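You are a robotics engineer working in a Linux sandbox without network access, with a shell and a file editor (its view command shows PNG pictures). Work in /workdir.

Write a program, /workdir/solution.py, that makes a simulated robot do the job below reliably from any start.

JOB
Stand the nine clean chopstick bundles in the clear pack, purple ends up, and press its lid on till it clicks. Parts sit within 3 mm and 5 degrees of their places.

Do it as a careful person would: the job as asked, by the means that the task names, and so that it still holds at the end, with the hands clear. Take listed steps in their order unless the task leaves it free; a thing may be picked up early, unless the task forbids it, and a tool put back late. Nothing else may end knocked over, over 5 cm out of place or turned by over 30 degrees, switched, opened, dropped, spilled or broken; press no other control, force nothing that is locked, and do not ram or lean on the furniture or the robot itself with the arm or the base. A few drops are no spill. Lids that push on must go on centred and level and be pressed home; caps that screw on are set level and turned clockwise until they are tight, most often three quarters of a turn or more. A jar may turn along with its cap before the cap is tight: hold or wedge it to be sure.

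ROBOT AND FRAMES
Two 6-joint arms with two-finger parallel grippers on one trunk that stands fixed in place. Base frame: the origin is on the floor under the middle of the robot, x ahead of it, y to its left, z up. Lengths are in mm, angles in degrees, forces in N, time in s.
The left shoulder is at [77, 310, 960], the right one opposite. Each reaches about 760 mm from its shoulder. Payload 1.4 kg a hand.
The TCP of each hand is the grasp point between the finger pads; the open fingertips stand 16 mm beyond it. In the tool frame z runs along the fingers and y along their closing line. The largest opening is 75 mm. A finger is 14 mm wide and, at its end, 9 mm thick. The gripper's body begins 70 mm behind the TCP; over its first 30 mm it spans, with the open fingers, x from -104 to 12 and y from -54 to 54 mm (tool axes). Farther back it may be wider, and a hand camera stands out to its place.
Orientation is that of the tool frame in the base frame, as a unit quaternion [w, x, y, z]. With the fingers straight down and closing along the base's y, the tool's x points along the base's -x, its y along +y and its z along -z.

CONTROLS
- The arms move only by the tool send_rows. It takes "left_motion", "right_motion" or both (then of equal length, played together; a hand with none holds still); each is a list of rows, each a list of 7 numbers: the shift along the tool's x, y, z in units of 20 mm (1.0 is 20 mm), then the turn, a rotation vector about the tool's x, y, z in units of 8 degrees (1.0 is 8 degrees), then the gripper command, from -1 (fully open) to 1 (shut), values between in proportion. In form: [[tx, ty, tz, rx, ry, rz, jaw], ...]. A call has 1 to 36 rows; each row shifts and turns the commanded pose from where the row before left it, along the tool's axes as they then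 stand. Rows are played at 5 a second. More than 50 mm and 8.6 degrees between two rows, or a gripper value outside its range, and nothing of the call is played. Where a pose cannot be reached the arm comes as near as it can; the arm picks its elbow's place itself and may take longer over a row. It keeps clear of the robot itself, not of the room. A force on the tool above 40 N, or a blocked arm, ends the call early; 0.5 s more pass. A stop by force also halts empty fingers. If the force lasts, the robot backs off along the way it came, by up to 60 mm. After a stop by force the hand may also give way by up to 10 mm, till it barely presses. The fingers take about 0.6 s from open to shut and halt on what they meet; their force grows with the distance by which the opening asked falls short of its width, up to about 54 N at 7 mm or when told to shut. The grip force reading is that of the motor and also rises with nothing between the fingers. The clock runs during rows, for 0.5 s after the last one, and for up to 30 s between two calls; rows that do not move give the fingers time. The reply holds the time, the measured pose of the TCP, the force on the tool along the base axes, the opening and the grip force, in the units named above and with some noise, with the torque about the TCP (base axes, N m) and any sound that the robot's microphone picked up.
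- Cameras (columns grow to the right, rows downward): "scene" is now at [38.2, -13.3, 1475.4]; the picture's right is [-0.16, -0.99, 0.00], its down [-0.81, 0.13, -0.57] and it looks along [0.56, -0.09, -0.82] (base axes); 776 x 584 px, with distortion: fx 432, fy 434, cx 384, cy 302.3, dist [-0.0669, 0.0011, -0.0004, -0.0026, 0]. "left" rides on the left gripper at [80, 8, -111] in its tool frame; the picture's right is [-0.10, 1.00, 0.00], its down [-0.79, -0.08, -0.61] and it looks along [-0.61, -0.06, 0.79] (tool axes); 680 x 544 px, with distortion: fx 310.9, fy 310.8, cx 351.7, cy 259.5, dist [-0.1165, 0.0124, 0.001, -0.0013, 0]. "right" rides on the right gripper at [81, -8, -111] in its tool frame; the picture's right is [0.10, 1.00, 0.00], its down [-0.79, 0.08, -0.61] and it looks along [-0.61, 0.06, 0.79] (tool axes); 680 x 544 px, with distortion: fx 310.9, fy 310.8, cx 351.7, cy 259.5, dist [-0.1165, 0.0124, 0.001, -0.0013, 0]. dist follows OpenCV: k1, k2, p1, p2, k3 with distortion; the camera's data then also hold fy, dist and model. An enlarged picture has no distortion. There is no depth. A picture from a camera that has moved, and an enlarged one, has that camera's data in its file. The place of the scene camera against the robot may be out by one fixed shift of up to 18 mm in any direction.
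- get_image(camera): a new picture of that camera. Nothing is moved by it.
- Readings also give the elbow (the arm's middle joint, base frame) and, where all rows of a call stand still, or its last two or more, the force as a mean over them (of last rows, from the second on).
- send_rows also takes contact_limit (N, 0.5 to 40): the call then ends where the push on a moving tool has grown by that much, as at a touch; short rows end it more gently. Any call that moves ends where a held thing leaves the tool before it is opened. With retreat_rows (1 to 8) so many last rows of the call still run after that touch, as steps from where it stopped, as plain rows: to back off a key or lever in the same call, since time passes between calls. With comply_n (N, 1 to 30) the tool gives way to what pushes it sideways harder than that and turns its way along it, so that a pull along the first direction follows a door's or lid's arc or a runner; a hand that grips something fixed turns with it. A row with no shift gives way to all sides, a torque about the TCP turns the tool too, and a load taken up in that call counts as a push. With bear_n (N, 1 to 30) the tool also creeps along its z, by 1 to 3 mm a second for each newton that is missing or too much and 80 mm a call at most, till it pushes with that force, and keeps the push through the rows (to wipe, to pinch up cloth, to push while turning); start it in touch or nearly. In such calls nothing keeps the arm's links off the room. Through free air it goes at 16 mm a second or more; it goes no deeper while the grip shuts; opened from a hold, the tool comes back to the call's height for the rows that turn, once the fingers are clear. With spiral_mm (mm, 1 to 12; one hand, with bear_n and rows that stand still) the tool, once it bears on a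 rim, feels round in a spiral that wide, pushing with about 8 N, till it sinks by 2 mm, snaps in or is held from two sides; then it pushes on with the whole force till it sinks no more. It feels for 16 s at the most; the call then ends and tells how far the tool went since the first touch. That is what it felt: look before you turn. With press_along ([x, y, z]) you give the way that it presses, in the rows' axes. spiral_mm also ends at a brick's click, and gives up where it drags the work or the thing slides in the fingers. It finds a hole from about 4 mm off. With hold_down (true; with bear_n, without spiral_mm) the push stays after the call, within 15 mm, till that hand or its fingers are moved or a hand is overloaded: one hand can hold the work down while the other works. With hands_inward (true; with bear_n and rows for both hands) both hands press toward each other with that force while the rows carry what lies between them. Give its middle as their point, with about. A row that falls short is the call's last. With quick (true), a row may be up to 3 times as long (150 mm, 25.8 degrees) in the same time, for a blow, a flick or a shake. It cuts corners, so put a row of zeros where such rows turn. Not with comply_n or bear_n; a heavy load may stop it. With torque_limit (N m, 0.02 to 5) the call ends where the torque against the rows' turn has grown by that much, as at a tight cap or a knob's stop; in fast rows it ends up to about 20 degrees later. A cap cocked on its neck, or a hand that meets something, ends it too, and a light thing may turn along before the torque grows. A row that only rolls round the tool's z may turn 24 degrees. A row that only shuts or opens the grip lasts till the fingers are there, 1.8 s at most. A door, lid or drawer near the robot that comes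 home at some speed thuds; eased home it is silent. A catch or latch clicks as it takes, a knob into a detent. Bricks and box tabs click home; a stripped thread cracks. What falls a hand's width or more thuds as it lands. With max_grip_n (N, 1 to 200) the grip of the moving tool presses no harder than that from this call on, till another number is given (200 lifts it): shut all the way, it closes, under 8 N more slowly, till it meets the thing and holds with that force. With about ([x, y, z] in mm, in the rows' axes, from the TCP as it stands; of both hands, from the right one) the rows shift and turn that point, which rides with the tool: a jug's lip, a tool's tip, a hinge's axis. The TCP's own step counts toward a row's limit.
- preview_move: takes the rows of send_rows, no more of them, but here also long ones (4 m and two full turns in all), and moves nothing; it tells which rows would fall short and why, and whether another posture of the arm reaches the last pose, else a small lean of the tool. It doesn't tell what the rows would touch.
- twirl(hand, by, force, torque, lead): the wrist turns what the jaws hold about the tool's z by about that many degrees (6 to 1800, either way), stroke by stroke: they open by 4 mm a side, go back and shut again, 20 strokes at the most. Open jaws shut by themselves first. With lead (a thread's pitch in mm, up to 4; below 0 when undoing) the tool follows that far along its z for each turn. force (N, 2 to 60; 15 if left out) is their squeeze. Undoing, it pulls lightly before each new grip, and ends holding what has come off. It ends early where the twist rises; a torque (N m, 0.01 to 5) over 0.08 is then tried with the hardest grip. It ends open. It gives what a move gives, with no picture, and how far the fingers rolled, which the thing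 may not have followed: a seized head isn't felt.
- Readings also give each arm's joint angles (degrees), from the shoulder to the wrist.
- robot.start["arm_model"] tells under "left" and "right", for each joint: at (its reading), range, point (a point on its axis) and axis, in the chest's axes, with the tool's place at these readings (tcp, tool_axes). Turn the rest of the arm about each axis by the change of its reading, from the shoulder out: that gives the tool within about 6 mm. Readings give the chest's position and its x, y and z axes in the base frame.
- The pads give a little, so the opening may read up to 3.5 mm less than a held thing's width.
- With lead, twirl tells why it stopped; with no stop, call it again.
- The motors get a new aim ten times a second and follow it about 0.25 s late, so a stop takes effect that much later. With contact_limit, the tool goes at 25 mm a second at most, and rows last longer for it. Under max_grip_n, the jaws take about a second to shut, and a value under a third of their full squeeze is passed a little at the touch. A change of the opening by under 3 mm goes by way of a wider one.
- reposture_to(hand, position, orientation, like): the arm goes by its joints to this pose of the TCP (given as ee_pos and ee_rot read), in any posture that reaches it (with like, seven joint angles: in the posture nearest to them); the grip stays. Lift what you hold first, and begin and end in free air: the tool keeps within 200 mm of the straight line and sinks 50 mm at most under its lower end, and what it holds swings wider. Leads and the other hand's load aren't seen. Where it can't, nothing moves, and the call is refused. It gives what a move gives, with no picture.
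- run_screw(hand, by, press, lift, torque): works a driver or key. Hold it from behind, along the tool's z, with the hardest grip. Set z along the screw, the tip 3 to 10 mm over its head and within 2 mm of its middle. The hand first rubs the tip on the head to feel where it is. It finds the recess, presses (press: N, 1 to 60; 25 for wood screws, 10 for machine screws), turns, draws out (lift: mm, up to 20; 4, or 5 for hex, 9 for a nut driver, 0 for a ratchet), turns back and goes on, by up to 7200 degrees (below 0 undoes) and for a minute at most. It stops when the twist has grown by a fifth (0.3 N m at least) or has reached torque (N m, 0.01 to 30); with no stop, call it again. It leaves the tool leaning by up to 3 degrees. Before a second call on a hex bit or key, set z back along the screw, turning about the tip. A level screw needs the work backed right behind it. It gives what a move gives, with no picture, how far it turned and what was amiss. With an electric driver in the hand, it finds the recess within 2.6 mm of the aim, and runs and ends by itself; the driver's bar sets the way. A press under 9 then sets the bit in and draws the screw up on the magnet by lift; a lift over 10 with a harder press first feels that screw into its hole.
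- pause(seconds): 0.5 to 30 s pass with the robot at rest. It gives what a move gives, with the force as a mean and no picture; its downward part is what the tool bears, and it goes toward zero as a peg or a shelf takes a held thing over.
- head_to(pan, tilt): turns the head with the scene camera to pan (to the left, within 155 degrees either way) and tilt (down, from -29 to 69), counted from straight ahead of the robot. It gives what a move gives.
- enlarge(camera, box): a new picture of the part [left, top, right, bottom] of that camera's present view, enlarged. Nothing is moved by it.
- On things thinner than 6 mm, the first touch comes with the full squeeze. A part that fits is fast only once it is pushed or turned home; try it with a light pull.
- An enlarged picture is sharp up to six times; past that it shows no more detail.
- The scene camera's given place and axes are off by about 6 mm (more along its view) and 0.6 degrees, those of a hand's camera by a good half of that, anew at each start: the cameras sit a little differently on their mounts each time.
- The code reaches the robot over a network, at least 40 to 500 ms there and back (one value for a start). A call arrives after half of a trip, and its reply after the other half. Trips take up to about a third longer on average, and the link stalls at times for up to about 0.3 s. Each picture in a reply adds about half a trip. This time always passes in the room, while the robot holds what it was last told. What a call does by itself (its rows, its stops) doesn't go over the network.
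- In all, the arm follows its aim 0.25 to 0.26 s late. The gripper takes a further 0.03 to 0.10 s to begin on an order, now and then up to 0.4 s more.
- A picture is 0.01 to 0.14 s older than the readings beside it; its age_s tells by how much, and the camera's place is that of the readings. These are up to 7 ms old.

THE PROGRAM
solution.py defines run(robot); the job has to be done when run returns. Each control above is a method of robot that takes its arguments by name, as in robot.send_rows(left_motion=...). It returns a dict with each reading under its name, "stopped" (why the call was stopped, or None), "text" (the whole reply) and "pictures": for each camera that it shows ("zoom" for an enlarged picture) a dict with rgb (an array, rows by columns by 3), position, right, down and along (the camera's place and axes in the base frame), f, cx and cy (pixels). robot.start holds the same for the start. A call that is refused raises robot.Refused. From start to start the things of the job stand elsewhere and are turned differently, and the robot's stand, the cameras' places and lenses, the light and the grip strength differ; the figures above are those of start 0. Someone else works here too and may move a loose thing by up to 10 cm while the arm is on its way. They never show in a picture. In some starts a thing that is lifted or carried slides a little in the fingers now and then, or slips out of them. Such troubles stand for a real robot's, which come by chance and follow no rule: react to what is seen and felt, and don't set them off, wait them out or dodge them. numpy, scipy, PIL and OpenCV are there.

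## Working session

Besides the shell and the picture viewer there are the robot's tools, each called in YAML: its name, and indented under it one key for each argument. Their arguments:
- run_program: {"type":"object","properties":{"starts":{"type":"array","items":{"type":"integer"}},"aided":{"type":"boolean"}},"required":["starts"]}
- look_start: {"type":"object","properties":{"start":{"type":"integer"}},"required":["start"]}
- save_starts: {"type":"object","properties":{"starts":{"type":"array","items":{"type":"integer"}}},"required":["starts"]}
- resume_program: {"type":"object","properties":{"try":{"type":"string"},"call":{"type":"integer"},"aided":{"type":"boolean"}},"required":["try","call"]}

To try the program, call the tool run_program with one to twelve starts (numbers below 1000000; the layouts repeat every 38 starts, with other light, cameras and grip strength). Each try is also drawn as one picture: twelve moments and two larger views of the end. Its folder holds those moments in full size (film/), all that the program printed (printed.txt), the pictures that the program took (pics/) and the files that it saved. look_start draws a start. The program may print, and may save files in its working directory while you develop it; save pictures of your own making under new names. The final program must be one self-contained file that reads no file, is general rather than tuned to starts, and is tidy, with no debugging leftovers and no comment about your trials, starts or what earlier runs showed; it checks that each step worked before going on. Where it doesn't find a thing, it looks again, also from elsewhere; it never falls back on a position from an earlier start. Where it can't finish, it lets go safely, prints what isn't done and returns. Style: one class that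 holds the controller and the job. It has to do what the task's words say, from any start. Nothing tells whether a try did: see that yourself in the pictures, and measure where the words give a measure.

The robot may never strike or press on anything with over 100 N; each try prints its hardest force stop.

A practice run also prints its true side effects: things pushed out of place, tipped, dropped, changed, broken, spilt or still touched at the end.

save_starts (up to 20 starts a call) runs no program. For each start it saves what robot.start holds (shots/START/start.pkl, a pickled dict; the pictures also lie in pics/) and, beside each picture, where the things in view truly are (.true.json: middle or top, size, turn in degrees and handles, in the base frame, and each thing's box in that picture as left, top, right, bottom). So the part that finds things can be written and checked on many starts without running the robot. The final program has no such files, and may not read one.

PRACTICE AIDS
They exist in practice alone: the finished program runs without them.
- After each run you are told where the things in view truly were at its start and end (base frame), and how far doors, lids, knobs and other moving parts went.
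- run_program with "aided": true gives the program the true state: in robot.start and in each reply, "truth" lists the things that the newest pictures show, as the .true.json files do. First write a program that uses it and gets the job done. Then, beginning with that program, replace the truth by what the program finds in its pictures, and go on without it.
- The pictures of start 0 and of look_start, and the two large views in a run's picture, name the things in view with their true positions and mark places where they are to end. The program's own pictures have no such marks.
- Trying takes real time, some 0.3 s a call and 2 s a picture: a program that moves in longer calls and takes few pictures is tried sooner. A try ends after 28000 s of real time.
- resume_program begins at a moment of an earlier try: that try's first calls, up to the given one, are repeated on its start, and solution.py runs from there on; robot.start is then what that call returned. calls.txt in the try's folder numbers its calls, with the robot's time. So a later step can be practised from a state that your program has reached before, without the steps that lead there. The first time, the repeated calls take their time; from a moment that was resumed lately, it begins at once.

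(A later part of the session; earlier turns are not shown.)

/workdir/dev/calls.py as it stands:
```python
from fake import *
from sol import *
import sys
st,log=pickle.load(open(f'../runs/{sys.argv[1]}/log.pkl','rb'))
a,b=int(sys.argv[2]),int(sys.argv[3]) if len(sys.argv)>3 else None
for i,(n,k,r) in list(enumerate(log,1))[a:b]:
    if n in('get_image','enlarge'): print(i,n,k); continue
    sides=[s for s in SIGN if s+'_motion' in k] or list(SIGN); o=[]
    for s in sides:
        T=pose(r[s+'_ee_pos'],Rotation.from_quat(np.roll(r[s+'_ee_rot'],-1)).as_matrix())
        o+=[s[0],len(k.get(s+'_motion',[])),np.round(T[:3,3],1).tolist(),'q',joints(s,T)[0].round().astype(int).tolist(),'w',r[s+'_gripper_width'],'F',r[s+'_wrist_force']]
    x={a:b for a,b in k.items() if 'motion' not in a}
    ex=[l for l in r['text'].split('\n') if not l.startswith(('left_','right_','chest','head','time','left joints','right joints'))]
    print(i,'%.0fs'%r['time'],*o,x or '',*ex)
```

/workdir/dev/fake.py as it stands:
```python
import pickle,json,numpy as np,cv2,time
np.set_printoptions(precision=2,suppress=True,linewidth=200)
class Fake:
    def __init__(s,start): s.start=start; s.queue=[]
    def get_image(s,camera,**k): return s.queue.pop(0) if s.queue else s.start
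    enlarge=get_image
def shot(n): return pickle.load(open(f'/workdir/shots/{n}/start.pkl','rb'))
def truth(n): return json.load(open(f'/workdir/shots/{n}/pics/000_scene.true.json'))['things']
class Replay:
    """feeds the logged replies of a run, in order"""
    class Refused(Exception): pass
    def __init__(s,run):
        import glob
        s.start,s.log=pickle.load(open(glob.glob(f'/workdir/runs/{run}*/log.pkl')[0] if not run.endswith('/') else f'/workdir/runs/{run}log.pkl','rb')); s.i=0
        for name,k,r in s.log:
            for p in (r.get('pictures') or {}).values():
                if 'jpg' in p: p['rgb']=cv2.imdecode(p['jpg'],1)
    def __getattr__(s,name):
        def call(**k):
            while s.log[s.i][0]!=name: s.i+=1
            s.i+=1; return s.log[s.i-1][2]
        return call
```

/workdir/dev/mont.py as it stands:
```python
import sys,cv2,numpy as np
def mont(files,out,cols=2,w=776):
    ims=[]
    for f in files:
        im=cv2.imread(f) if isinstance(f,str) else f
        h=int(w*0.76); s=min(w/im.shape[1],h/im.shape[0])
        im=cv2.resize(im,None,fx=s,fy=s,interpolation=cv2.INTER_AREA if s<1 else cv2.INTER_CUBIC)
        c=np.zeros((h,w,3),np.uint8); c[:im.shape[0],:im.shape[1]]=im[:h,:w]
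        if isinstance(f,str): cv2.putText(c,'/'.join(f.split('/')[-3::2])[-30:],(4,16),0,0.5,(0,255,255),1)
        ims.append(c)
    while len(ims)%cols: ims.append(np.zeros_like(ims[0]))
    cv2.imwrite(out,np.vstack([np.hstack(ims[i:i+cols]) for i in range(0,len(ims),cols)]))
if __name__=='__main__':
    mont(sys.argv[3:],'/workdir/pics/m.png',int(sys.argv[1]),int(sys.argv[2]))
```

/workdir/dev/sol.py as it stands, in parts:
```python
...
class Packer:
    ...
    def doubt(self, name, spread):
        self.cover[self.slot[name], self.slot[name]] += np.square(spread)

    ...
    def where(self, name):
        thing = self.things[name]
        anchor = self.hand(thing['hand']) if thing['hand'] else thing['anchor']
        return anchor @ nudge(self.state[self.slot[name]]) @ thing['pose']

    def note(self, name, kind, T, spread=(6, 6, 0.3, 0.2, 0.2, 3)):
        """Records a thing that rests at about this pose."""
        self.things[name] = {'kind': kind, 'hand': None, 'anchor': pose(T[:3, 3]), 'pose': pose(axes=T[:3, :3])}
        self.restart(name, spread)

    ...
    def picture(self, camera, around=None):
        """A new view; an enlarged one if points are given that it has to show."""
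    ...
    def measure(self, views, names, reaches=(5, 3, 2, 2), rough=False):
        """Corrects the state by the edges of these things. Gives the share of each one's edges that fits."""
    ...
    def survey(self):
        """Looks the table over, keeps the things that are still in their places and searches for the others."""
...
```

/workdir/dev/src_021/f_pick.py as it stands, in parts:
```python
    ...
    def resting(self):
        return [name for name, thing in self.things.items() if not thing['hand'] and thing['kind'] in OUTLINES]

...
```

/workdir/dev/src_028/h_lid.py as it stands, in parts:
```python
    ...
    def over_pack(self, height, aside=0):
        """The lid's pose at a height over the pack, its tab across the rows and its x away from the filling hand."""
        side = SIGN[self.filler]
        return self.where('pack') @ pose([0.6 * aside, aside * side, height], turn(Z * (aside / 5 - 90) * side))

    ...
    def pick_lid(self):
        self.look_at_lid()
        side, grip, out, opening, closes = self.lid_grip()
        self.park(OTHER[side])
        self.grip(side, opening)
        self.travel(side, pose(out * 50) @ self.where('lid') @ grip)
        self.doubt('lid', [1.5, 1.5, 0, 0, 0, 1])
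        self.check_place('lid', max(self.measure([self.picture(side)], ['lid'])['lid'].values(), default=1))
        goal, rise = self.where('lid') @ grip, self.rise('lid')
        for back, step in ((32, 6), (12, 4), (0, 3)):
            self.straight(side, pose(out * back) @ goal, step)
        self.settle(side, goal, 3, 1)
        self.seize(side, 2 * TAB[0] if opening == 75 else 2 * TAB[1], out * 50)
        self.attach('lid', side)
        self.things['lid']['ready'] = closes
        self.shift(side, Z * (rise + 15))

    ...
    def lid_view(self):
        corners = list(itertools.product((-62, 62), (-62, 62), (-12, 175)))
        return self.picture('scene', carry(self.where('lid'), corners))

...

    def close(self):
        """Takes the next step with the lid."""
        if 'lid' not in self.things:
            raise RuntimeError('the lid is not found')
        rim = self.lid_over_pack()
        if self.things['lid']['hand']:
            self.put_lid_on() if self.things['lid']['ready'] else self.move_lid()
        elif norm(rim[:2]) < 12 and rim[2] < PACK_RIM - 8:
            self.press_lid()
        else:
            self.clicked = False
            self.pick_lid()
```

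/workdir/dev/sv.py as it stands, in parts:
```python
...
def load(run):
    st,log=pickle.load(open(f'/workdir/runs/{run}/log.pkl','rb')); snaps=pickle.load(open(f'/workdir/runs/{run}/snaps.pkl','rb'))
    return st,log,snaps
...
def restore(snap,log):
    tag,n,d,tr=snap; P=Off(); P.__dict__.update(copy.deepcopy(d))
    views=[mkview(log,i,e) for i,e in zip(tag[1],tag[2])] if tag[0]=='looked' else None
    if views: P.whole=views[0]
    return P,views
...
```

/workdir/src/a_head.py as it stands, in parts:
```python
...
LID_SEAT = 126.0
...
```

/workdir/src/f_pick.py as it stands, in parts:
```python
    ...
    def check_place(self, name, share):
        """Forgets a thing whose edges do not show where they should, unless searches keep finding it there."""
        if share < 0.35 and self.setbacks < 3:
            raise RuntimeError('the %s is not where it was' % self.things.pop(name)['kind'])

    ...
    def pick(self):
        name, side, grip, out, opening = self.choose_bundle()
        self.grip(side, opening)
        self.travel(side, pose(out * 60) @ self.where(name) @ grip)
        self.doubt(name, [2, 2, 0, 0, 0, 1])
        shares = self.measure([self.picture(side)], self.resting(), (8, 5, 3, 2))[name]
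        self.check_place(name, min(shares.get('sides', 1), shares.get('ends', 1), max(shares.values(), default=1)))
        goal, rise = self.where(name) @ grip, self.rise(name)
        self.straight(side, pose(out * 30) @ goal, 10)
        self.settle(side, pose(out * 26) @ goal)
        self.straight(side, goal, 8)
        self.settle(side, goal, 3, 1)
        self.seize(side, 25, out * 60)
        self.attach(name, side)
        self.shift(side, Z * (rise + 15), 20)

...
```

View /workdir/pics/m.png

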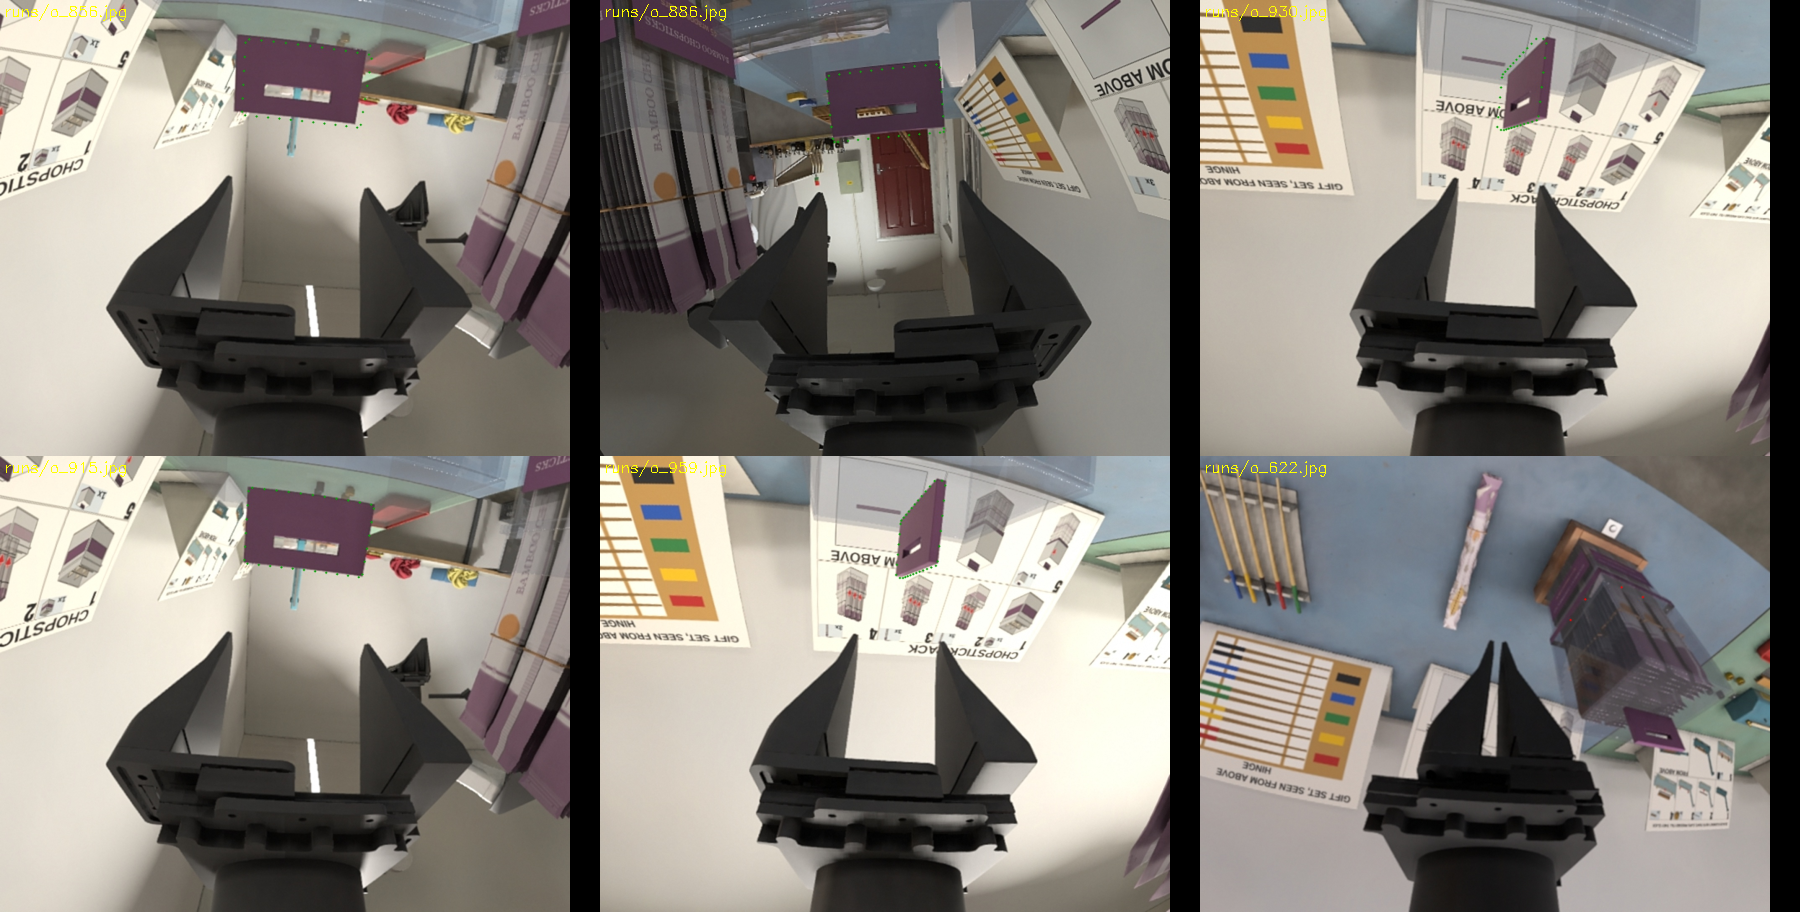

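```bash
cd /workdir/dev; grep -h -B3 "not seen in the hand\|bundle is not where" ../runs/028_start{1,2,21,26,33}/notes.txt | grep -v "^--" | grep -E "measure|Setback" | grep -v "'scene', 'left'" | cut -c1-150; python3 mont.py 3 600 ../runs/028_start21/o_{702,703}.jpg ../runs/028_start26/o_{264,425}.jpg ../runs/028_start33/o_636.jpg  ../runs/028_start26/o_262.jpg; cat /tmp/bash_jobs.1000/459a5f3277b2/stdout | tail -n +4
```

```text
119 measure ['left', 'scene'] bundle 3 ba3 cu9 to0 moved [ 1.2 -0.2 -6.6  0.1 -0.6  0. ]
128 measure ['left', 'scene'] bundle 3 ba5 bo9 cu6 fo9 to6 moved [ 0.1 -2.4  0.9  0.1  0.1  0. ]
149 measure ['right'] ck:|0:000|2:999|5:|6:998|7:|8:|id:997|1:
149 >>> Setback: the bundle is not where it was.
177 measure ['right'] ck:9|2:998|5:|6:969|7:|8:|id:976|1:|0:662
177 >>> Setback: the bundle is not where it was.
205 measure ['right'] ck:9|2:997|5:|6:659|7:|8:|id:877|1:|0:663
205 >>> Setback: the bundle is not where it was.
350 measure ['right'] ck:|2:|3:|7:051|9:99|id:881
350 >>> Setback: the bundle is not where it was.
349 measure ['left'] ck:2|5:|7:|9:5|id:792|0:885|1:902
349 >>> Setback: the bundle is not where it was.
377 measure ['left'] ck:1|5:|7:|9:5|id:790|0:885|1:901
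377 >>> Setback: the bundle is not where it was.
694 measure ['left'] lid ta6 moved [ 0.   1.  -0.   0.   0.  -1.1]
703 measure ['left', 'scene'] lid ne0 ta6 moved [-4.6  0.8 -2.2  0.2  0.3 -0. ]
703 measure ['left', 'scene'] lid ne0 ta6 moved [-4.7  0.6 -2.4  0.2  0.3 -0. ]
703 >>> Setback: the lid is not seen in the hand.
254 measure ['right', 'scene'] bundle 6 ba8 cu5 moved [-3.7 -0.   2.1 -0.  -0.   0. ]
264 measure ['left', 'scene'] bundle 6 ba2 bo0 cu0 to0 moved [ 0.2 10.7 -0.1 -4.9  0.1  0. ]
264 measure ['left', 'scene'] bundle 6 ba2 bo3 cu3 to0 moved [  0.4  18.6 -11.5  -2.9   0.2  -0. ]
264 >>> Setback: the bundle is not seen in the hand.
425 measure ['right'] ck:5|8:5|9:|id:420|0:|1:72
425 >>> Setback: the bundle is not where it was.
454 measure ['right'] ck:3|8:2|9:|id:62|0:10|1:72
454 >>> Setback: the bundle is not where it was.
606 measure ['left', 'scene'] bundle 0 ba8 cu7 moved [-1.7  0.1  0.5 -0.1  0.4 -0. ]
615 measure ['left', 'scene'] bundle 0 ba7 bo7 cu6 fo0 to6 moved [ 0.   1.3  2.1  0.4 -0.1 -0. ]
636 measure ['right'] ck:|id:2550|1:3
636 >>> Setback: the bundle is not where it was.
665 measure ['right'] ck:|id:2590|0:3
665 >>> Setback: the bundle is not where it was.
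0 (435, -50) left 8 looks 9 r40+ r0+ l0++ l0++ r0+ l-100++ l0++ r0+ r0+ low 5 rows 2447 313 68s way 8.2 risk 28.0 []
1 (385.0, -150) left 8 looks 9 r0+ r0+ r0+ r0+ r0+ l0++ r0+ l0++ r0+ low 3 rows 2280 298 73s way 8.1 risk 27.5 []
2 (435, 0) left 8 looks 9 r20+++ l0++ l0++ r0+ l0++ r0+ l0++ r0+ l19++ low 5 rows 2711 336 85s way 9.9 risk 35.3 []
3 (485, 0) left 8 looks 9 l0++ r0+ l0++ r0+ l0++ l0++ r0+ r0+ l0++ low 5 rows 2521 319 90s way 9.6 risk 35.4 []
4 (435, 50) right 8 looks 9 l0+ l0+ l0+ r0++ r0++ l0+ l0+ r0++ l0+ low 5 rows 2367 307 63s way 9.1 risk 33.1 []
5 (435.0, -100) left 8 looks 9 l-39++ r0+ l0++ l0++ l0++ r0+ r0+ l0++ r0+ low 4 rows 2568 320 57s way 8.6 risk 29.1 []
7 (485, 50) right 8 looks 9 l-39+ l0+ l0+ r0++ l0+ r0++ l0+ r0++ l0+ low 5 rows 2341 306 51s way 9.0 risk 34.2 []
6 (385, 50) right 8 looks 9 l-19+ l0+ r0++ l0+ r0++ l0+ r0++ l0+ l-100+ low 5 rows 2343 306 78s way 8.3 risk 29.2 []
8 (335.0, -100) left 8 looks 9 r40+ r0+ r0+ r0+ l0++ r0+ l0++ r0+ r0+ low 2 rows 2329 298 71s way 7.8 risk 27.2 []
9 (485, 50) right 8 looks 9 l39+ l19+ r0++ l0+ r0++ l0+ r0++ l0+ r0++ low 5 rows 2445 312 75s way 9.3 risk 34.5 []
10 (435, -50) left 8 looks 9 l39++ l0++ l0++ r19+ l0++ r0+ l0++ r0+ r-19+ low 5 rows 2477 320 73s way 9.2 risk 33.8 []
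11 (435, -50) left 8 looks 9 l-79++ r0+ l0++ l0++ r0+ l0++ r0+ l0++ r0+ low 5 rows 2531 320 60s way 8.9 risk 31.3 []
13 (485, -100) left 5 looks 9 r99+++ l0++ l0++ r0+ l0++ l0++ r0+ r0+ l0++ low 5 rows 2720 335 76s way 9.3 risk 34.1 []
12 (385.0, -150) left 8 looks 9 r40+ r0+ r0+ r0+ l0++ r0+ l0++ r0+ r-79+ low 4 rows 2299 298 94s way 9.4 risk 31.7 []
14 (435.0, -150) left 5 looks 9 r19+ r0+ l79++ r0+ r0+ l0++ r0+ l0++ r0+ low 3 rows 2356 307 63s way 8.8 risk 29.9 []
15 (435, -100) left 8 looks 9 l59++ l0++ r-20+ r0+ r0+ l0++ r0+ l0++ r0+ low 5 rows 2389 312 60s way 8.1 risk 29.6 []
16 (335, -50) left 8 looks 9 r0+ r0+ l0++ l0++ r0+ l0++ r0+ l0++ r0+ low 5 rows 2492 312 57s way 9.2 risk 29.4 []
17 (485, 0) left 8 looks 9 l0++ r19+ l0++ l0++ r0+ l0++ r0+ l0++ r0+ low 5 rows 2507 319 57s way 10.0 risk 39.4 []
18 (435, -100) left 8 looks 9 l20++ r0+ l0++ l0++ r0+ l0++ r0+ l0++ r0+ low 5 rows 2513 320 60s way 9.0 risk 33.1 []
19 (385.0, -50) left 8 looks 9 r39+ l0++ r0+ l0++ r0+ l0++ r0+ l0++ r0+ low 3 rows 2525 315 63s way 8.9 risk 31.3 []
21 (485, -100) left 5 looks 9 r39+ l0++ r0+ l0++ r0+ l0++ r0+ l0++ r0+ low 5 rows 2496 313 50s way 9.7 risk 36.1 []
20 (435.0, -100) left 8 looks 9 l-20++ l0++ r-40+ r0+ l0++ r0+ l0++ r0+ r0+ low 4 rows 2452 312 64s way 8.6 risk 29.5 []
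22 (435, -50) left 8 looks 9 r60+++ l0++ l0++ r0+ r0+ r0+ l-99++ l0++ l0++ low 5 rows 2721 333 65s way 8.5 risk 28.4 []
23 (385.0, 50) right 8 looks 9 r40++ r0++ r0++ l0+ l99+++ r0++ l0+ l19+ l0+ low 3 rows 2589 328 76s way 8.8 risk 29.6 []
24 (435, -100) left 8 looks 9 r39+ r0+ l-99++ r0+ r39+ l0++ r0+ l0++ r0+ low 5 rows 2346 307 47s way 8.4 risk 28.8 []
25 (435.0, -150) left 5 looks 9 r-59+ r0+ r0+ r0+ r0+ l0++ r0+ l0++ r0+ low 4 rows 2326 299 52s way 9.2 risk 32.0 []
26 (485, -100) left 5 looks 9 l99++ r0+ l-99++ l0++ r19+ l0++ r0+ l0++ r0+ low 5 rows 2537 322 48s way 9.1 risk 32.3 []
27 (335.0, -50) left 8 looks 9 l-60++ r0+ l0++ r-20+ l0++ r0+ l0++ r0+ l-19++ low 3 rows 2638 319 69s way 8.6 risk 30.5 []
28 (385.0, -150) left 8 looks 9 l60++ r0+ r0+ r0+ l0++ r0+ l0++ r0+ r-60+ low 4 rows 2385 305 62s way 8.6 risk 31.7 []
29 (485, -100) left 5 looks 9 l100++ r0+ l0++ l0++ r0+ r0+ r40+ l0++ l0++ low 5 rows 2517 320 63s way 9.5 risk 36.9 []
30 (435, -100) left 8 looks 9 r0+ r0+ l0++ l0++ r39+ l0++ r60+++ l0++ r0+ low 5 rows 2631 328 56s way 9.2 risk 31.2 []
31 (435.0, 0) left 8 looks 9 l-59++ r0+ l0++ l0++ l0++ r0+ l0++ r0+ r0+ low 3 rows 2512 320 42s way 8.7 risk 30.5 []
32 (485, 50) right 8 looks 9 l-99+ l0+ r0++ r0++ l0+ l0+ r0++ l0+ l20+ low 5 rows 2358 305 51s way 8.6 risk 30.2 []
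33 (485, -150) left 2 looks 9 l0++ r0+ l0++ l0++ r0+ l0++ r0+ l0++ r40+ low 2 rows 2534 320 53s way 9.1 risk 35.8 []
34 (385.0, -100) left 8 looks 9 r-60+ r40+ l-19++ l0++ r100+++ r0+ l0++ r0+ r0+ low 3 rows 2625 321 88s way 8.
```

View /workdir/pics/m.png

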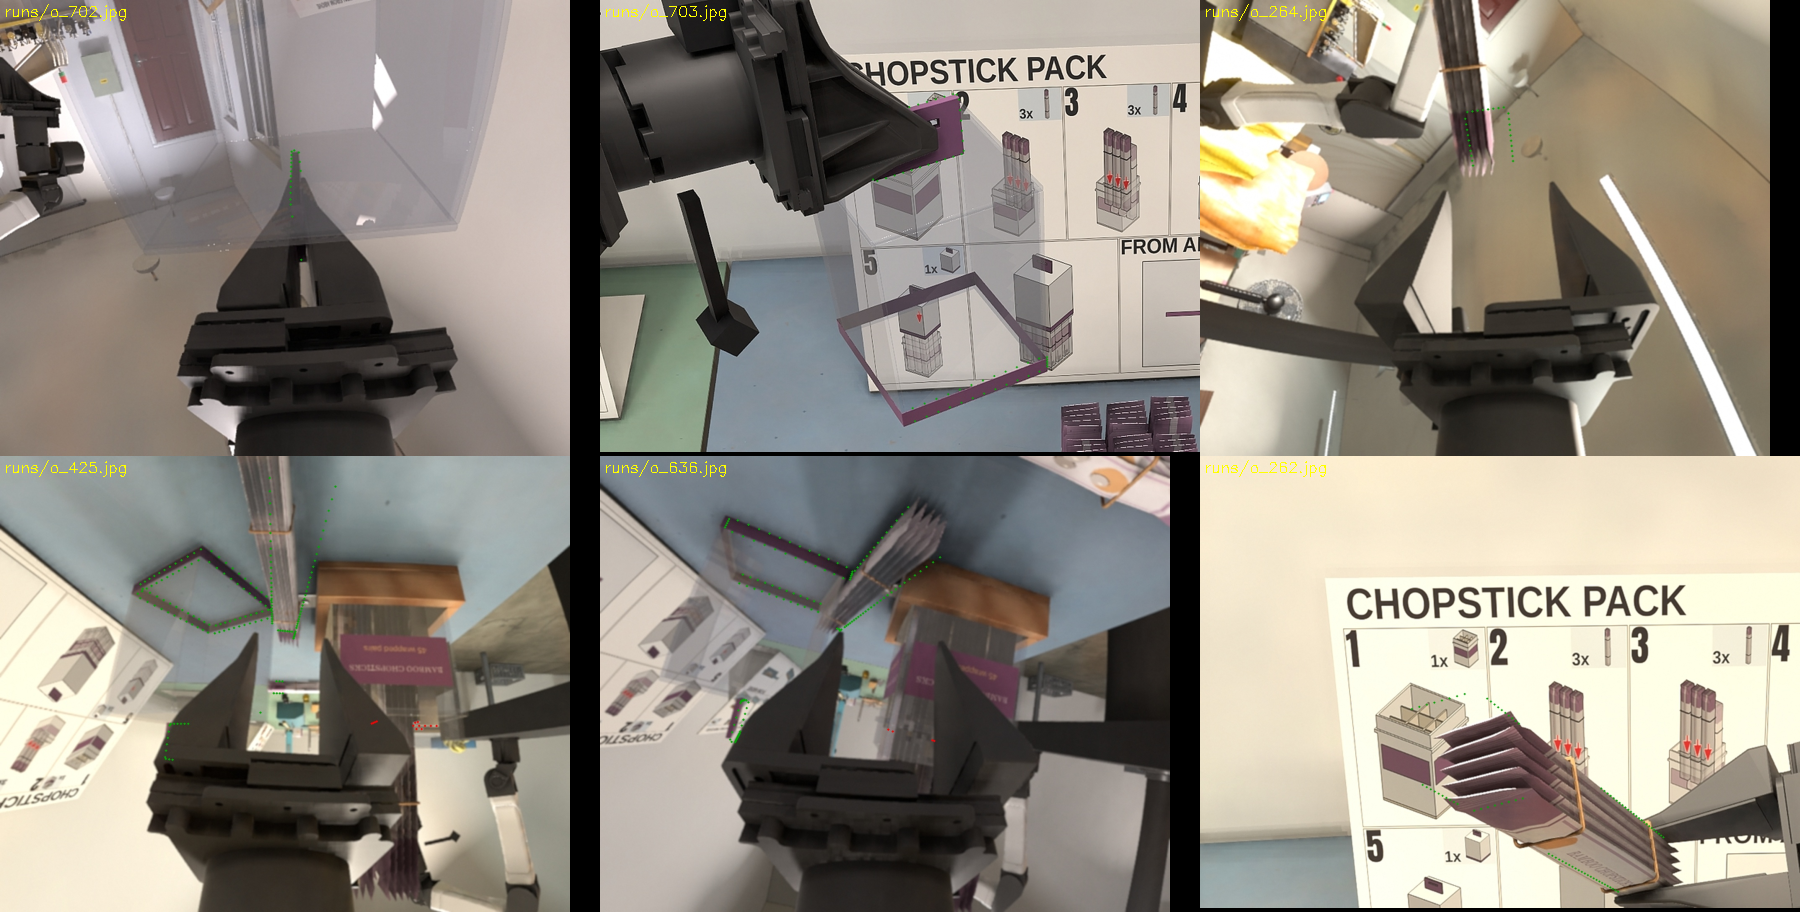

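```bash
cd /workdir; tail -4 /tmp/bash_jobs.1000/459a5f3277b2/stdout; python3 - <<'E'
def sub(f,a,b):
    s=open('src/'+f).read(); assert s.count(a)==1,(f,a,s.count(a)); open('src/'+f,'w').write(s.replace(a,b))
sub('f_pick.py','''        self.doubt(name, [2, 2, 0, 0, 0, 1])
        shares = self.measure([self.picture(side)], self.resting(), (8, 5, 3, 2))[name]
''','''        stray = self.things[name].get('stray', False)
        self.doubt(name, [3, 3, 2, 1, 1, 2] if stray else [2, 2, 0, 0, 0, 1])
        shares = self.measure([self.picture(side)], self.resting(), (8, 5, 3, 2), rough=stray)[name]
''')
sub('h_lid.py','''        self.doubt('lid', [1.5, 1.5, 0, 0, 0, 1])
        self.check_place('lid', max(self.measure([self.picture(side)], ['lid'])['lid'].values(), default=1))
''','''        self.doubt('lid', [2, 2, 2, 0, 0, 1])
        shares = self.measure([self.picture(side)], ['lid'], rough=True)['lid']
        self.check_place('lid', max(shares.values(), default=1))
''')
sub('h_lid.py','''        if 'lid' not in self.things:
            raise RuntimeError('the lid is not found')
''','''        if 'lid' not in self.things:
            self.find_lid_on_pack()
''')
sub('h_lid.py','''    def close(self):''','''    def find_lid_on_pack(self):
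        """Looks for a lid that is nowhere else on the pack, where its rim is hard to tell from the label."""
        self.note('lid', 'lid', self.over_pack(LID_SEAT + 10), (1.5, 1.5, 10, 1.5, 1.5, 1.5))
        shares = self.measure([self.lid_view()], ['lid'], rough=True)['lid']
        if shares.get('near rim', 0) < 0.5 or shares.get('tab', 0) < 0.25:
            del self.things['lid']
            raise RuntimeError('the lid is not found')

    def close(self):''')
E
dev/mk.sh exp_h; grep -h "\['scene'\] lid" runs/02[678]*/notes.txt | cut -c1-60 | tail -30
```

```text
31 (435.0, 0) left 8 looks 9 l-59++ r0+ l0++ l0++ l0++ r0+ l0++ r0+ r0+ low 3 rows 2512 320 42s way 8.7 risk 30.5 []
32 (485, 50) right 8 looks 9 l-99+ l0+ r0++ r0++ l0+ l0+ r0++ l0+ l20+ low 5 rows 2358 305 51s way 8.6 risk 30.2 []
33 (485, -150) left 2 looks 9 l0++ r0+ l0++ l0++ r0+ l0++ r0+ l0++ r40+ low 2 rows 2534 320 53s way 9.1 risk 35.8 []
34 (385.0, -100) left 8 looks 9 r-60+ r40+ l-19++ l0++ r100+++ r0+ l0++ r0+ r0+ low 3 rows 2625 321 88s way 8.458 measure ['scene'] lid ne9 ta9 moved [ 0.6  2.1 -1.9  0.5
493 measure ['scene'] lid ne9 ta9 moved [-0.2 -0.  -1.6 -0. 
442 measure ['scene'] lid ne9 ta9 moved [-0.5  0.5 -0.2  0.1
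483 measure ['scene'] lid ne9 ta9 moved [-0.2  0.  -1.7 -0. 
767 measure ['scene'] lid ne9 ta9 moved [-0.2  0.9 -1.9  0.1
801 measure ['scene'] lid ne9 ta9 moved [-0.2 -0.1 -1.8 -0.1
656 measure ['scene'] lid co9 ne9 ta9 moved [ 0.4 -1.6 -2.1 
693 measure ['scene'] lid co9 ne9 ta9 moved [-0.3 -0.1 -0.8 
600 measure ['scene'] lid co5 ne9 ta8 moved [ 2.3  1.6 -2.2 
714 measure ['scene'] lid co0 ne7 ta4 moved [ 0.   0.1 -0.1 
766 measure ['scene'] lid ne9 ta9 moved [-0.9  1.8 -1.1  0.5
814 measure ['scene'] lid ne9 ta9 moved [ 0.1 -0.2 -2.4 -0.1
985 measure ['scene'] lid ne9 ta9 moved [-0.7  0.2  0.6  0.1
1034 measure ['scene'] lid ne9 ta9 moved [ 0.   0.1 -1.3 -0.
705 measure ['scene'] lid ne9 ta9 moved [-0.6  2.  -0.2  0.6
752 measure ['scene'] lid ne9 ta9 moved [ 0.   0.2 -2.1 -0. 
```

run_program:
  starts: [120,131,132,134,136,139,146,149,150,116,127,148]

```text
start 120: the simulator could not run this start; take another

start 131: the program ran to its end; ended at 2229 s after 687 calls; force stops 0; side effects: bundle on the floor; bundle spoilt was pushed out of place; picture: runs/030_start131/film.png
truly, at the start (base frame, mm): chopstick bundle middle [563.0, 121.0, 752.0], turned -86.0 degrees; chopstick bundle middle [550.0, 172.0, 752.0], turned -90.0 degrees; chopstick bundle middle [529.0, 231.0, 752.0], turned -90.0 degrees; chopstick bundle middle [520.0, 292.0, 752.0], turned -89.0 degrees; chopstick bundle middle [524.0, 342.0, 752.0], turned -89.0 degrees; chopstick bundle middle [532.0, -113.0, 752.0], turned -95.0 degrees; chopstick bundle middle [550.0, -232.0, 752.0], turned -86.0 degrees; chopstick bundle middle [532.0, -285.0, 752.0], turned -89.0 degrees; chopstick bundle middle [558.0, -365.0, 752.0], turned -79.0 degrees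; clear lid middle [670.0, 7.0, 822.0], turned 133.0 degrees; yellow chopstick rest middle [420.0, -455.0, 748.0], turned 5.0 degrees; blue chopstick rest middle [420.0, -525.0, 748.0], turned -6.0 degrees; scrap tray middle [435.0, 595.0, 752.0], turned -90.0 degrees; thumb nut middle [560.0, 475.0, 747.0], turned -90.0 degrees; thumb nut middle [560.0, 525.0, 747.0], turned -90.0 degrees; element cover middle [520.0, 650.0, 747.0], turned -90.0 degrees
truly, at the end (base frame, mm): chopstick bundle middle [516.0, -31.0, 872.0], turned -90.0 degrees; chopstick bundle middle [519.0, 31.0, 872.0], turned -90.0 degrees; chopstick bundle middle [484.0, -32.0, 872.0], turned 90.0 degrees; chopstick bundle middle [485.0, 32.0, 872.0], turned -91.0 degrees; chopstick bundle middle [262.0, 144.0, 13.0], turned -129.0 degrees; chopstick bundle middle [515.0, 1.0, 872.0], turned -90.0 degrees; chopstick bundle middle [484.0, 1.0, 872.0], turned 89.0 degrees; chopstick bundle middle [453.0, -30.0, 872.0], turned -91.0 degrees; chopstick bundle middle [453.0, 1.0, 872.0], turned 89.0 degrees; clear lid middle [486.0, 0.0, 949.0], turned 89.0 degrees; yellow chopstick rest middle [420.0, -455.0, 748.0], turned 5.0 degrees; blue chopstick rest middle [420.0, -525.0, 748.0], turned -6.0 degrees; scrap tray middle [435.0, 595.0, 752.0], turned -90.0 degrees; thumb nut middle [560.0, 475.0, 747.0], turned -90.0 degrees; thumb nut middle [560.0, 525.0, 747.0], turned -90.0 degrees; element cover middle [520.0, 650.0, 747.0], turned -90.0 degrees
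[389] Setback: the bundle slipped out of the fingers.
[478] Setback: no clean bundle is found.
[525] Setback: the bundle is not seen in the hand.
[687] Done: nine bundles stand in the pack and the lid has clicked home.

start 132: the simulator could not run this start; take another

start 134: the simulator could not run this start; take another

start 136: the program ran to its end; ended at 2465 s after 732 calls; force stops 0; side effects: none; picture: runs/030_start136/film.png
truly, at the start (base frame, mm): chopstick bundle middle [455.0, 40.0, 752.0], turned -91.0 degrees; chopstick bundle middle [449.0, 110.0, 752.0], turned -99.0 degrees; chopstick bundle middle [448.0, 182.0, 752.0], turned -86.0 degrees; chopstick bundle middle [475.0, 246.0, 752.0], turned -90.0 degrees; chopstick bundle middle [474.0, 292.0, 752.0], turned -89.0 degrees; chopstick bundle middle [474.0, -158.0, 752.0], turned -95.0 degrees; chopstick bundle middle [491.0, -279.0, 752.0], turned -90.0 degrees; chopstick bundle middle [508.0, -328.0, 752.0], turned -87.0 degrees; chopstick bundle middle [475.0, -415.0, 752.0], turned -99.0 degrees; clear lid middle [683.0, -49.0, 822.0], turned -151.0 degrees; yellow chopstick rest middle [370.0, -505.0, 748.0], turned 5.0 degrees; scrap tray middle [385.0, 545.0, 752.0], turned -90.0 degrees; blue chopstick rest middle [370.0, -575.0, 748.0], turned -6.0 degrees; thumb nut middle [510.0, 425.0, 747.0], turned -90.0 degrees; thumb nut middle [510.0, 475.0, 747.0], turned -90.0 degrees; element cover middle [470.0, 600.0, 747.0], turned -90.0 degrees
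truly, at the end (base frame, mm): chopstick bundle middle [404.0, -19.0, 872.0], turned 90.0 degrees; chopstick bundle middle [465.0, -50.0, 872.0], turned -90.0 degrees; chopstick bundle middle [465.0, -19.0, 872.0], turned 91.0 degrees; chopstick bundle middle [435.0, -50.0, 872.0], turned -90.0 degrees; chopstick bundle middle [403.0, -81.0, 872.0], turned 90.0 degrees; chopstick bundle middle [465.0, -79.0, 872.0], turned -90.0 degrees; chopstick bundle middle [434.0, -81.0, 872.0], turned 90.0 degrees; chopstick bundle middle [435.0, -19.0, 872.0], turned -90.0 degrees; chopstick bundle middle [406.0, -50.0, 872.0], turned 90.0 degrees; clear lid middle [436.0, -49.0, 949.0], turned 89.0 degrees; yellow chopstick rest middle [370.0, -505.0, 748.0], turned 5.0 degrees; scrap tray middle [385.0, 545.0, 752.0], turned -90.0 degrees; blue chopstick rest middle [370.0, -575.0, 748.0], turned -6.0 degrees; element cover middle [470.0, 600.0, 747.0], turned -90.0 degrees; thumb nut middle [510.0, 475.0, 747.0], turned -90.0 degrees; thumb nut middle [510.0, 425.0, 747.0], turned -90.0 degrees
[250] Setback: the bundle slipped out of the fingers.
[280] Setback: the bundle is not where it was.
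[311] Setback: the bundle is not where it was.
[586] Setback: the lid is not where it was.
[732] Done: nine bundles stand in the pack and the lid has clicked home.

start 139: the simulator could not run this start; take another

start 146: the simulator could not run this start; take another

start 149: the program ran to its end; ended at 1718 s after 573 calls; force stops 0; side effects: none; picture: runs/030_start149/film.png
truly, at the start (base frame, mm): chopstick bundle middle [453.0, 122.0, 752.0], turned -93.0 degrees; chopstick bundle middle [453.0, 179.0, 752.0], turned -90.0 degrees; chopstick bundle middle [409.0, 230.0, 752.0], turned -92.0 degrees; chopstick bundle middle [440.0, 282.0, 752.0], turned -91.0 degrees; chopstick bundle middle [432.0, 336.0, 752.0], turned -92.0 degrees; chopstick bundle middle [400.0, -105.0, 752.0], turned -92.0 degrees; chopstick bundle middle [398.0, -228.0, 752.0], turned -88.0 degrees; chopstick bundle middle [415.0, -278.0, 752.0], turned -91.0 degrees; chopstick bundle middle [511.0, -330.0, 752.0], turned -90.0 degrees; clear lid middle [606.0, 14.0, 822.0], turned -100.0 degrees; clear pack middle [385.0, 0.0, 818.0], turned -90.0 degrees; scrap tray middle [335.0, 595.0, 752.0], turned -90.0 degrees; spoilt bundle middle [433.0, -174.0, 752.0], turned -89.0 degrees; thumb nut middle [460.0, 475.0, 747.0], turned -90.0 degrees; thumb nut middle [460.0, 525.0, 747.0], turned -90.0 degrees; element cover middle [420.0, 650.0, 747.0], turned -90.0 degrees
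truly, at the end (base frame, mm): chopstick bundle middle [417.0, -30.0, 872.0], turned -90.0 degrees; chopstick bundle middle [416.0, 33.0, 872.0], turned -90.0 degrees; chopstick bundle middle [386.0, -31.0, 872.0], turned 90.0 degrees; chopstick bundle middle [386.0, 31.0, 872.0], turned 90.0 degrees; chopstick bundle middle [353.0, 1.0, 872.0], turned 90.0 degrees; chopstick bundle middle [416.0, 0.0, 872.0], turned -90.0 degrees; chopstick bundle middle [386.0, 0.0, 872.0], turned 90.0 degrees; chopstick bundle middle [354.0, -32.0, 872.0], turned -90.0 degrees; chopstick bundle middle [354.0, 33.0, 872.0], turned -90.0 degrees; clear lid middle [386.0, 1.0, 949.0], turned -90.0 degrees; yellow chopstick rest middle [320.0, -455.0, 748.0], turned 5.0 degrees; blue chopstick rest middle [320.0, -525.0, 748.0], turned -6.0 degrees; scrap tray middle [335.0, 595.0, 752.0], turned -90.0 degrees; thumb nut middle [460.0, 475.0, 747.0], turned -90.0 degrees; thumb nut middle [460.0, 525.0, 747.0], turned -90.0 degrees; element cover middle [420.0, 650.0, 747.0], turned -90.0 degrees
[82] Setback: the bundle is not where it was.
[460] Setback: the lid is not where it was.
[573] Done: nine bundles stand in the pack and the lid has clicked home.

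start 150: the program ran to its end; ended at 1878 s after 587 calls; force stops 0; side effects: none; picture: runs/030_start150/film.png
truly, at the start (base frame, mm): chopstick bundle middle [445.0, 10.0, 752.0], turned -83.0 degrees; chopstick bundle middle [485.0, 72.0, 752.0], turned -91.0 degrees; chopstick bundle middle [499.0, 132.0, 752.0], turned -94.0 degrees; chopstick bundle middle [483.0, 186.0, 752.0], turned -91.0 degrees; chopstick bundle middle [474.0, 242.0, 752.0], turned -89.0 degrees; chopstick bundle middle [475.0, -211.0, 752.0], turned -92.0 degrees; chopstick bundle middle [505.0, -334.0, 752.0], turned -87.0 degrees; chopstick bundle middle [482.0, -383.0, 752.0], turned -90.0 degrees; chopstick bundle middle [539.0, -460.0, 752.0], turned -96.0 degrees; clear lid middle [665.0, -99.0, 822.0], turned 15.0 degrees; clear pack middle [435.0, -100.0, 818.0], turned -90.0 degrees; scrap tray middle [385.0, 495.0, 752.0], turned -90.0 degrees; spoilt bundle middle [483.0, -274.0, 752.0], turned -89.0 degrees; thumb nut middle [510.0, 425.0, 747.0], turned -90.0 degrees; element cover middle [470.0, 550.0, 747.0], turned -90.0 degrees; thumb nut middle [510.0, 375.0, 747.0], turned -90.0 degrees
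truly, at the end (base frame, mm): chopstick bundle middle [466.0, -132.0, 872.0], turned -90.0 degrees; chopstick bundle middle [465.0, -69.0, 872.0], turned -90.0 degrees; chopstick bundle middle [435.0, -131.0, 872.0], turned 90.0 degrees; chopstick bundle middle [434.0, -69.0, 872.0], turned -90.0 degrees; chopstick bundle middle [403.0, -98.0, 872.0], turned 90.0 degrees; chopstick bundle middle [467.0, -100.0, 872.0], turned -90.0 degrees; chopstick bundle middle [437.0, -99.0, 872.0], turned 90.0 degrees; chopstick bundle middle [403.0, -130.0, 872.0], turned -90.0 degrees; chopstick bundle middle [406.0, -68.0, 872.0], turned 90.0 degrees; clear lid middle [436.0, -99.0, 949.0], turned -90.0 degrees; yellow chopstick rest middle [370.0, -555.0, 748.0], turned 5.0 degrees; scrap tray middle [385.0, 495.0, 752.0], turned -90.0 degrees; blue chopstick rest middle [370.0, -625.0, 748.0], turned -6.0 degrees; element cover middle [470.0, 550.0, 747.0], turned -90.0 degrees; thumb nut middle [510.0, 425.0, 747.0], turned -90.0 degrees; thumb nut middle [510.0, 375.0, 747.0], turned -90.0 degrees
[32] Setback: the bundle is not where it was.
[302] Setback: the bundle is not seen in the hand.
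[587] Done: nine bundles stand in the pack and the lid has clicked home.

start 116: the simulator could not run this start; take another

start 127: the simulator could not run this start; take another

start 148: the simulator could not run this start; take another
```

```bash
tail -4 /tmp/bash_jobs.1000/459a5f3277b2/stdout | cut -c1-140
```

```text
34 (385.0, -100) left 8 looks 9 r-60+ r40+ l-19++ l0++ r100+++ r0+ l0++ r0+ r0+ low 3 rows 2625 321 88s way 8.4 risk 27.5 []
35 (385.0, 0) left 8 looks 9 l0++ r79+++ l0++ l0++ r0+ l0++ r0+ l0++ r0+ low 2 rows 2751 335 60s way 9.2 risk 31.6 []
36 (435.0, -100) left 8 looks 9 r-59+ r0+ l0++ l0++ r0+ l0++ r0+ l0++ r0+ low 3 rows 2464 314 49s way 9.3 risk 31.3 []
37 (385.0, 50) right 8 looks 9 r99++ l0+ r0++ l0+ r0++ l0+ r0++ l0+ r80++ low 2 rows 2569 321 67s way 8.6 risk 29.2 []
```

```bash
cd /workdir; ls -d runs/030*; for s in 120 132; do ls runs/030_start$s 2>/dev/null | head; done; free -m; df -h /workdir /tmp | cat; du -sh runs; dmesg 2>/dev/null | tail -3; awk '$1>=375 && $1<=540' runs/030_start131/notes.txt | grep -v "\] ck" | cut -c1-170; cd dev; python3 calls.py 030_start131 376 391 | cut -c1-200
```

```text
runs/030_start116
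runs/030_start120
runs/030_start127
runs/030_start131
runs/030_start132
runs/030_start134
runs/030_start136
runs/030_start139
runs/030_start146
runs/030_start148
runs/030_start149
runs/030_start150
o_005.jpg
o_006.jpg
o_007.jpg
o_008.jpg
o_012.jpg
o_014.jpg
o_016.jpg
o_018.jpg
o_022.jpg
o_024.jpg
o_005.jpg
o_006.jpg
o_007.jpg
o_008.jpg
o_012.jpg
o_014.jpg
o_016.jpg
o_018.jpg
o_022.jpg
o_024.jpg
               total        used        free      shared  buff/cache   available
Mem:            3987         362        3460          13         424        3624
Swap:              0           0           0
Filesystem      Size  Used Avail Use% Mounted on
/dev/vda        252G  5.2G   76G   7% /
/dev/vda        252G  5.2G   76G   7% /
3.6G	runs
382 measure ['left', 'scene'] bundle 8 ba6 bo0 cu5 to7 moved [ 0.3  6.2  5.  -1.2  0.1 -0. ]
382 measure ['left', 'scene'] bundle 8 ba8 bo1 cu8 to8 moved [ 1.   7.9 10.9  0.5  0.5 -0. ]
389 >>> Setback: the bundle slipped out of the fingers.
416     lid lid [185.9   6.8  -0.6] z [  0.  -0. 100.]
416     bundle 4 spoilt [  48.7 -170.9   12.3] z [-100.    0.   -0.]
416 surveyed 1 + 7
431 measure ['left', 'scene'] bundle 9 ba8 cu6 moved [-2.8  0.  -0.4 -0.1 -0.9 -0. ]
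443 measure ['right', 'scene'] bundle 9 ba8 cu8 to8 moved [ 2.6  1.1 -4.  -0.1  1.6 -0. ]
453 measure ['left', 'scene'] bundle 9 ba8 cu8 moved [-1.6 -0.3  1.3 -1.3 -1.3  0. ]
462 measure ['left', 'scene'] bundle 9 ba8 bo9 cu8 fo9 to8 moved [-2.6  2.2  0.7  1.4  1.2 -0. ]
478 >>> Setback: no clean bundle is found.
504 measure ['scene', 'left', 'left', 'left', 'left', 'right', 'right', 'right', 'right'] bundle 0 ba5 cu1 si4 moved [ 0.2 -1.7  0.5 -1.5 -0.1  0. ]
504     lid lid [186.    6.9  -0.5] z [  0.  -0. 100.]
504     bundle 0 bundle [  53.6 -173.4   12. ] z [100.   1.  -0.]
504     bundle 4 spoilt [  48.6 -170.9   12.3] z [-100.    0.   -0.]
504 surveyed 1 + 8
516 measure ['left', 'scene'] bundle 0 ba3 cu0 to8 moved [-0.5 -0.1 -4.5  0.3  0.1 -0.1]
516 measure ['left', 'scene'] bundle 0 ba3 cu1 to0 moved [ 6.7 -0.  -1.7  0.3  1.  -0.1]
525 measure ['left', 'scene'] bundle 0 ba4 bo2 cu1 fo7 to7 moved [-0.1 -0.5  0.2 -1.2  0.   0. ]
525 measure ['left', 'scene'] bundle 0 ba3 bo3 cu5 fo9 moved [ -6.7  -0.8 -18.6   0.1   3.8  -0.5]
525 >>> Setback: the bundle is not seen in the hand.
377 1151s l 3 [530.8, 265.7, 974.2] q [14, 46, 61, 74, -47, -76] w 54.9 F [-0.3, -0.4, -0.1] 
378 1157s l 20 [251.6, 485.4, 1034.2] q [45, -8, 99, 70, -4, 8] w 54.9 F [-0.1, 0.1, 0.5] 
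379 1165s r 26 [589.1, -101.5, 1054.2] q [3, 50, 59, 15, 72, 77] w 24.2 F [0.2, -0.2, -0.6] 
380 enlarge {'camera': 'scene', 'box': [325, 131, 455, 228]}
381 1175s l 34 [440.9, 11.7, 1117.4] q [-18, 19, 118, -80, -76, 29] w 59.6 F [-0.2, 0.8, 0.0] 
382 get_image {'camera': 'left'}
383 1183s l 5 [429.0, -34.4, 1121.5] q [-25, 17, 115, -64, -71, 40] w 59.6 F [-0.1, -0.2, -0.6] 
384 1185s l 1 [427.9, -34.6, 1129.6] q [-25, 16, 115, -63, -70, 41] w 59.6 F [0.6, 0.7, -0.4] 
385 1188s l 3 [428.2, -34.9, 1130.9] q [-25, 16, 115, -63, -70, 40] w 23.8 F [0.9, 0.3, -1.0] 
386 1190s r 3 [588.6, -102.5, 1054.0] q [3, 50, 59, 15, 72, 77] w 54.9 F [-1.7, -0.3, 0.3] 
387 1192s r 3 [577.3, -156.3, 1062.1] q [-3, 49, 55, 33, 77, 64] w 54.9 F [-0.9, 0.8, 0.5] 
388 1198s r 20 [250.9, -489.4, 1037.2] q [-46, -10, 101, 67, 5, -13] w 54.9 F [0.2, -0.2, 1.3] 
389 1204s l 19 [449.8, 96.5, 1132.9] q [-7, 8, 93, 18, -74, 25] w 0.2 F [-0.5, 0.1, -0.3]  heard: thud
390 1206s l 0 [450.2, 96.9, 1132.6] q [-7, 8, 92, 18, -74, 25] w 0.2 F [0.1, -0.6, -0.6] r 0 [251.0, -489.1, 1036.9] q [-46, -10, 101, 67, 5, -13] w 54.9 F [0.5, 0.9, -0.4] {'hand': 'left', 'position'
391 1208s l 3 [450.1, 97.1, 1132.3] q [-7, 8, 93, 18, -74, 25] w 38.0 F [-0.6, 0.6, 0.7] 
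```

```bash
cd /workdir; for s in 116 120 132; do cat runs/030_start$s/printed.txt | head -20; ls -l --time-style=+%H:%M:%S runs/030_start$s/printed.txt runs/030_start$s/o_028.jpg | awk '{print $6,$7}'; ls runs/030_start$s/pics | tail -2; done; for s in 131 136 149 150; do ls -l --time-style=+%H:%M:%S runs/030_start$s/o_0{26,28,3?}.jpg | awk '{print $6,$7}' | sed 's/runs.*o_//' | tr '\n' ' '; echo; done; cd dev; python3 calls.py 030_start131 26 32 | cut -c1-60; uptime
```

```text
20:01:11 runs/030_start116/o_028.jpg
19:57:31 runs/030_start116/printed.txt
038_right.json
038_right.png
20:00:26 runs/030_start120/o_028.jpg
19:56:54 runs/030_start120/printed.txt
038_right.json
038_right.png
19:59:11 runs/030_start132/o_028.jpg
19:56:22 runs/030_start132/printed.txt
038_right.json
038_right.png
20:14:06 026.jpg 20:14:06 028.jpg 20:14:20 032.jpg 
20:13:50 026.jpg 20:13:50 028.jpg 20:14:12 032.jpg 
20:13:22 026.jpg 20:13:22 028.jpg 20:13:50 032.jpg 
20:13:50 026.jpg 20:13:51 028.jpg 20:14:20 032.jpg 
27 75s r 15 [444.4, -128.5, 1066.9] q [20, 7, 85, 48, 14, -1
28 get_image {'camera': 'right'}
29 82s r 18 [250.9, -488.9, 1036.0] q [-45, -11, 102, 67, 5,
30 84s l 3 [250.7, 487.2, 1031.4] q [46, -9, 101, 68, -4, 9]
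31 89s l 19 [556.4, 121.5, 817.7] q [-21, 50, 72, 33, 10, -2
32 get_image {'camera': 'left'}
 21:14:48 up  4:41,  0 users,  load average: 0.42, 0.36, 0.98
```

```bash
cd /workdir/dev; export OMP_NUM_THREADS=1 OPENBLAS_NUM_THREADS=1; cat > mem.py <<'E'
import resource,tracemalloc
rss=lambda:resource.getrusage(0).ru_maxrss//1024
from sv import *
print('imports',rss())
st,log,snaps=load(sys.argv[1]); i=int(sys.argv[2]); log=[e if n+1 in snaps[i][0][1] else None for n,e in enumerate(log)]; tracemalloc.start(); P,views=restore(snaps[i],log); P.look_around=lambda:views
print('views',tracemalloc.get_traced_memory()[0]>>20)
for f in 'clues candidates likeness measure hunt'.split():
    def wrap(g,f=f):
        def h(*a,**k):
            r=g(*a,**k); r=list(r) if f=='candidates' else r
            c,p=tracemalloc.get_traced_memory(); peaks[f]=max(peaks.get(f,0),p>>20); tracemalloc.reset_peak(); return r
        return h
    setattr(P,f,wrap(getattr(P,f)))
peaks={}; t=time.process_time(); P.survey(); print(peaks,'%.1fs'%(time.process_time()-t),rss()); print([(n,P.things[n]['kind'],P.where(n)[:3,3].round(1).tolist()) for n in P.things if P.things[n].get('stray')])
E
python3 mem.py 030_start131 0; python3 mem.py 030_start131 2
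```

```text
imports 94
views 101
{'clues': 162, 'likeness': 313, 'candidates': 185, 'hunt': 153, 'measure': 155} 70.7s 454
[('lid', 'lid', [674.4, 2.2, 739.9])]
imports 94
views 101
{'clues': 162, 'likeness': 314, 'hunt': 153, 'candidates': 187} 36.0s 469
[('lid', 'lid', [674.1, 2.7, 739.6])]
```

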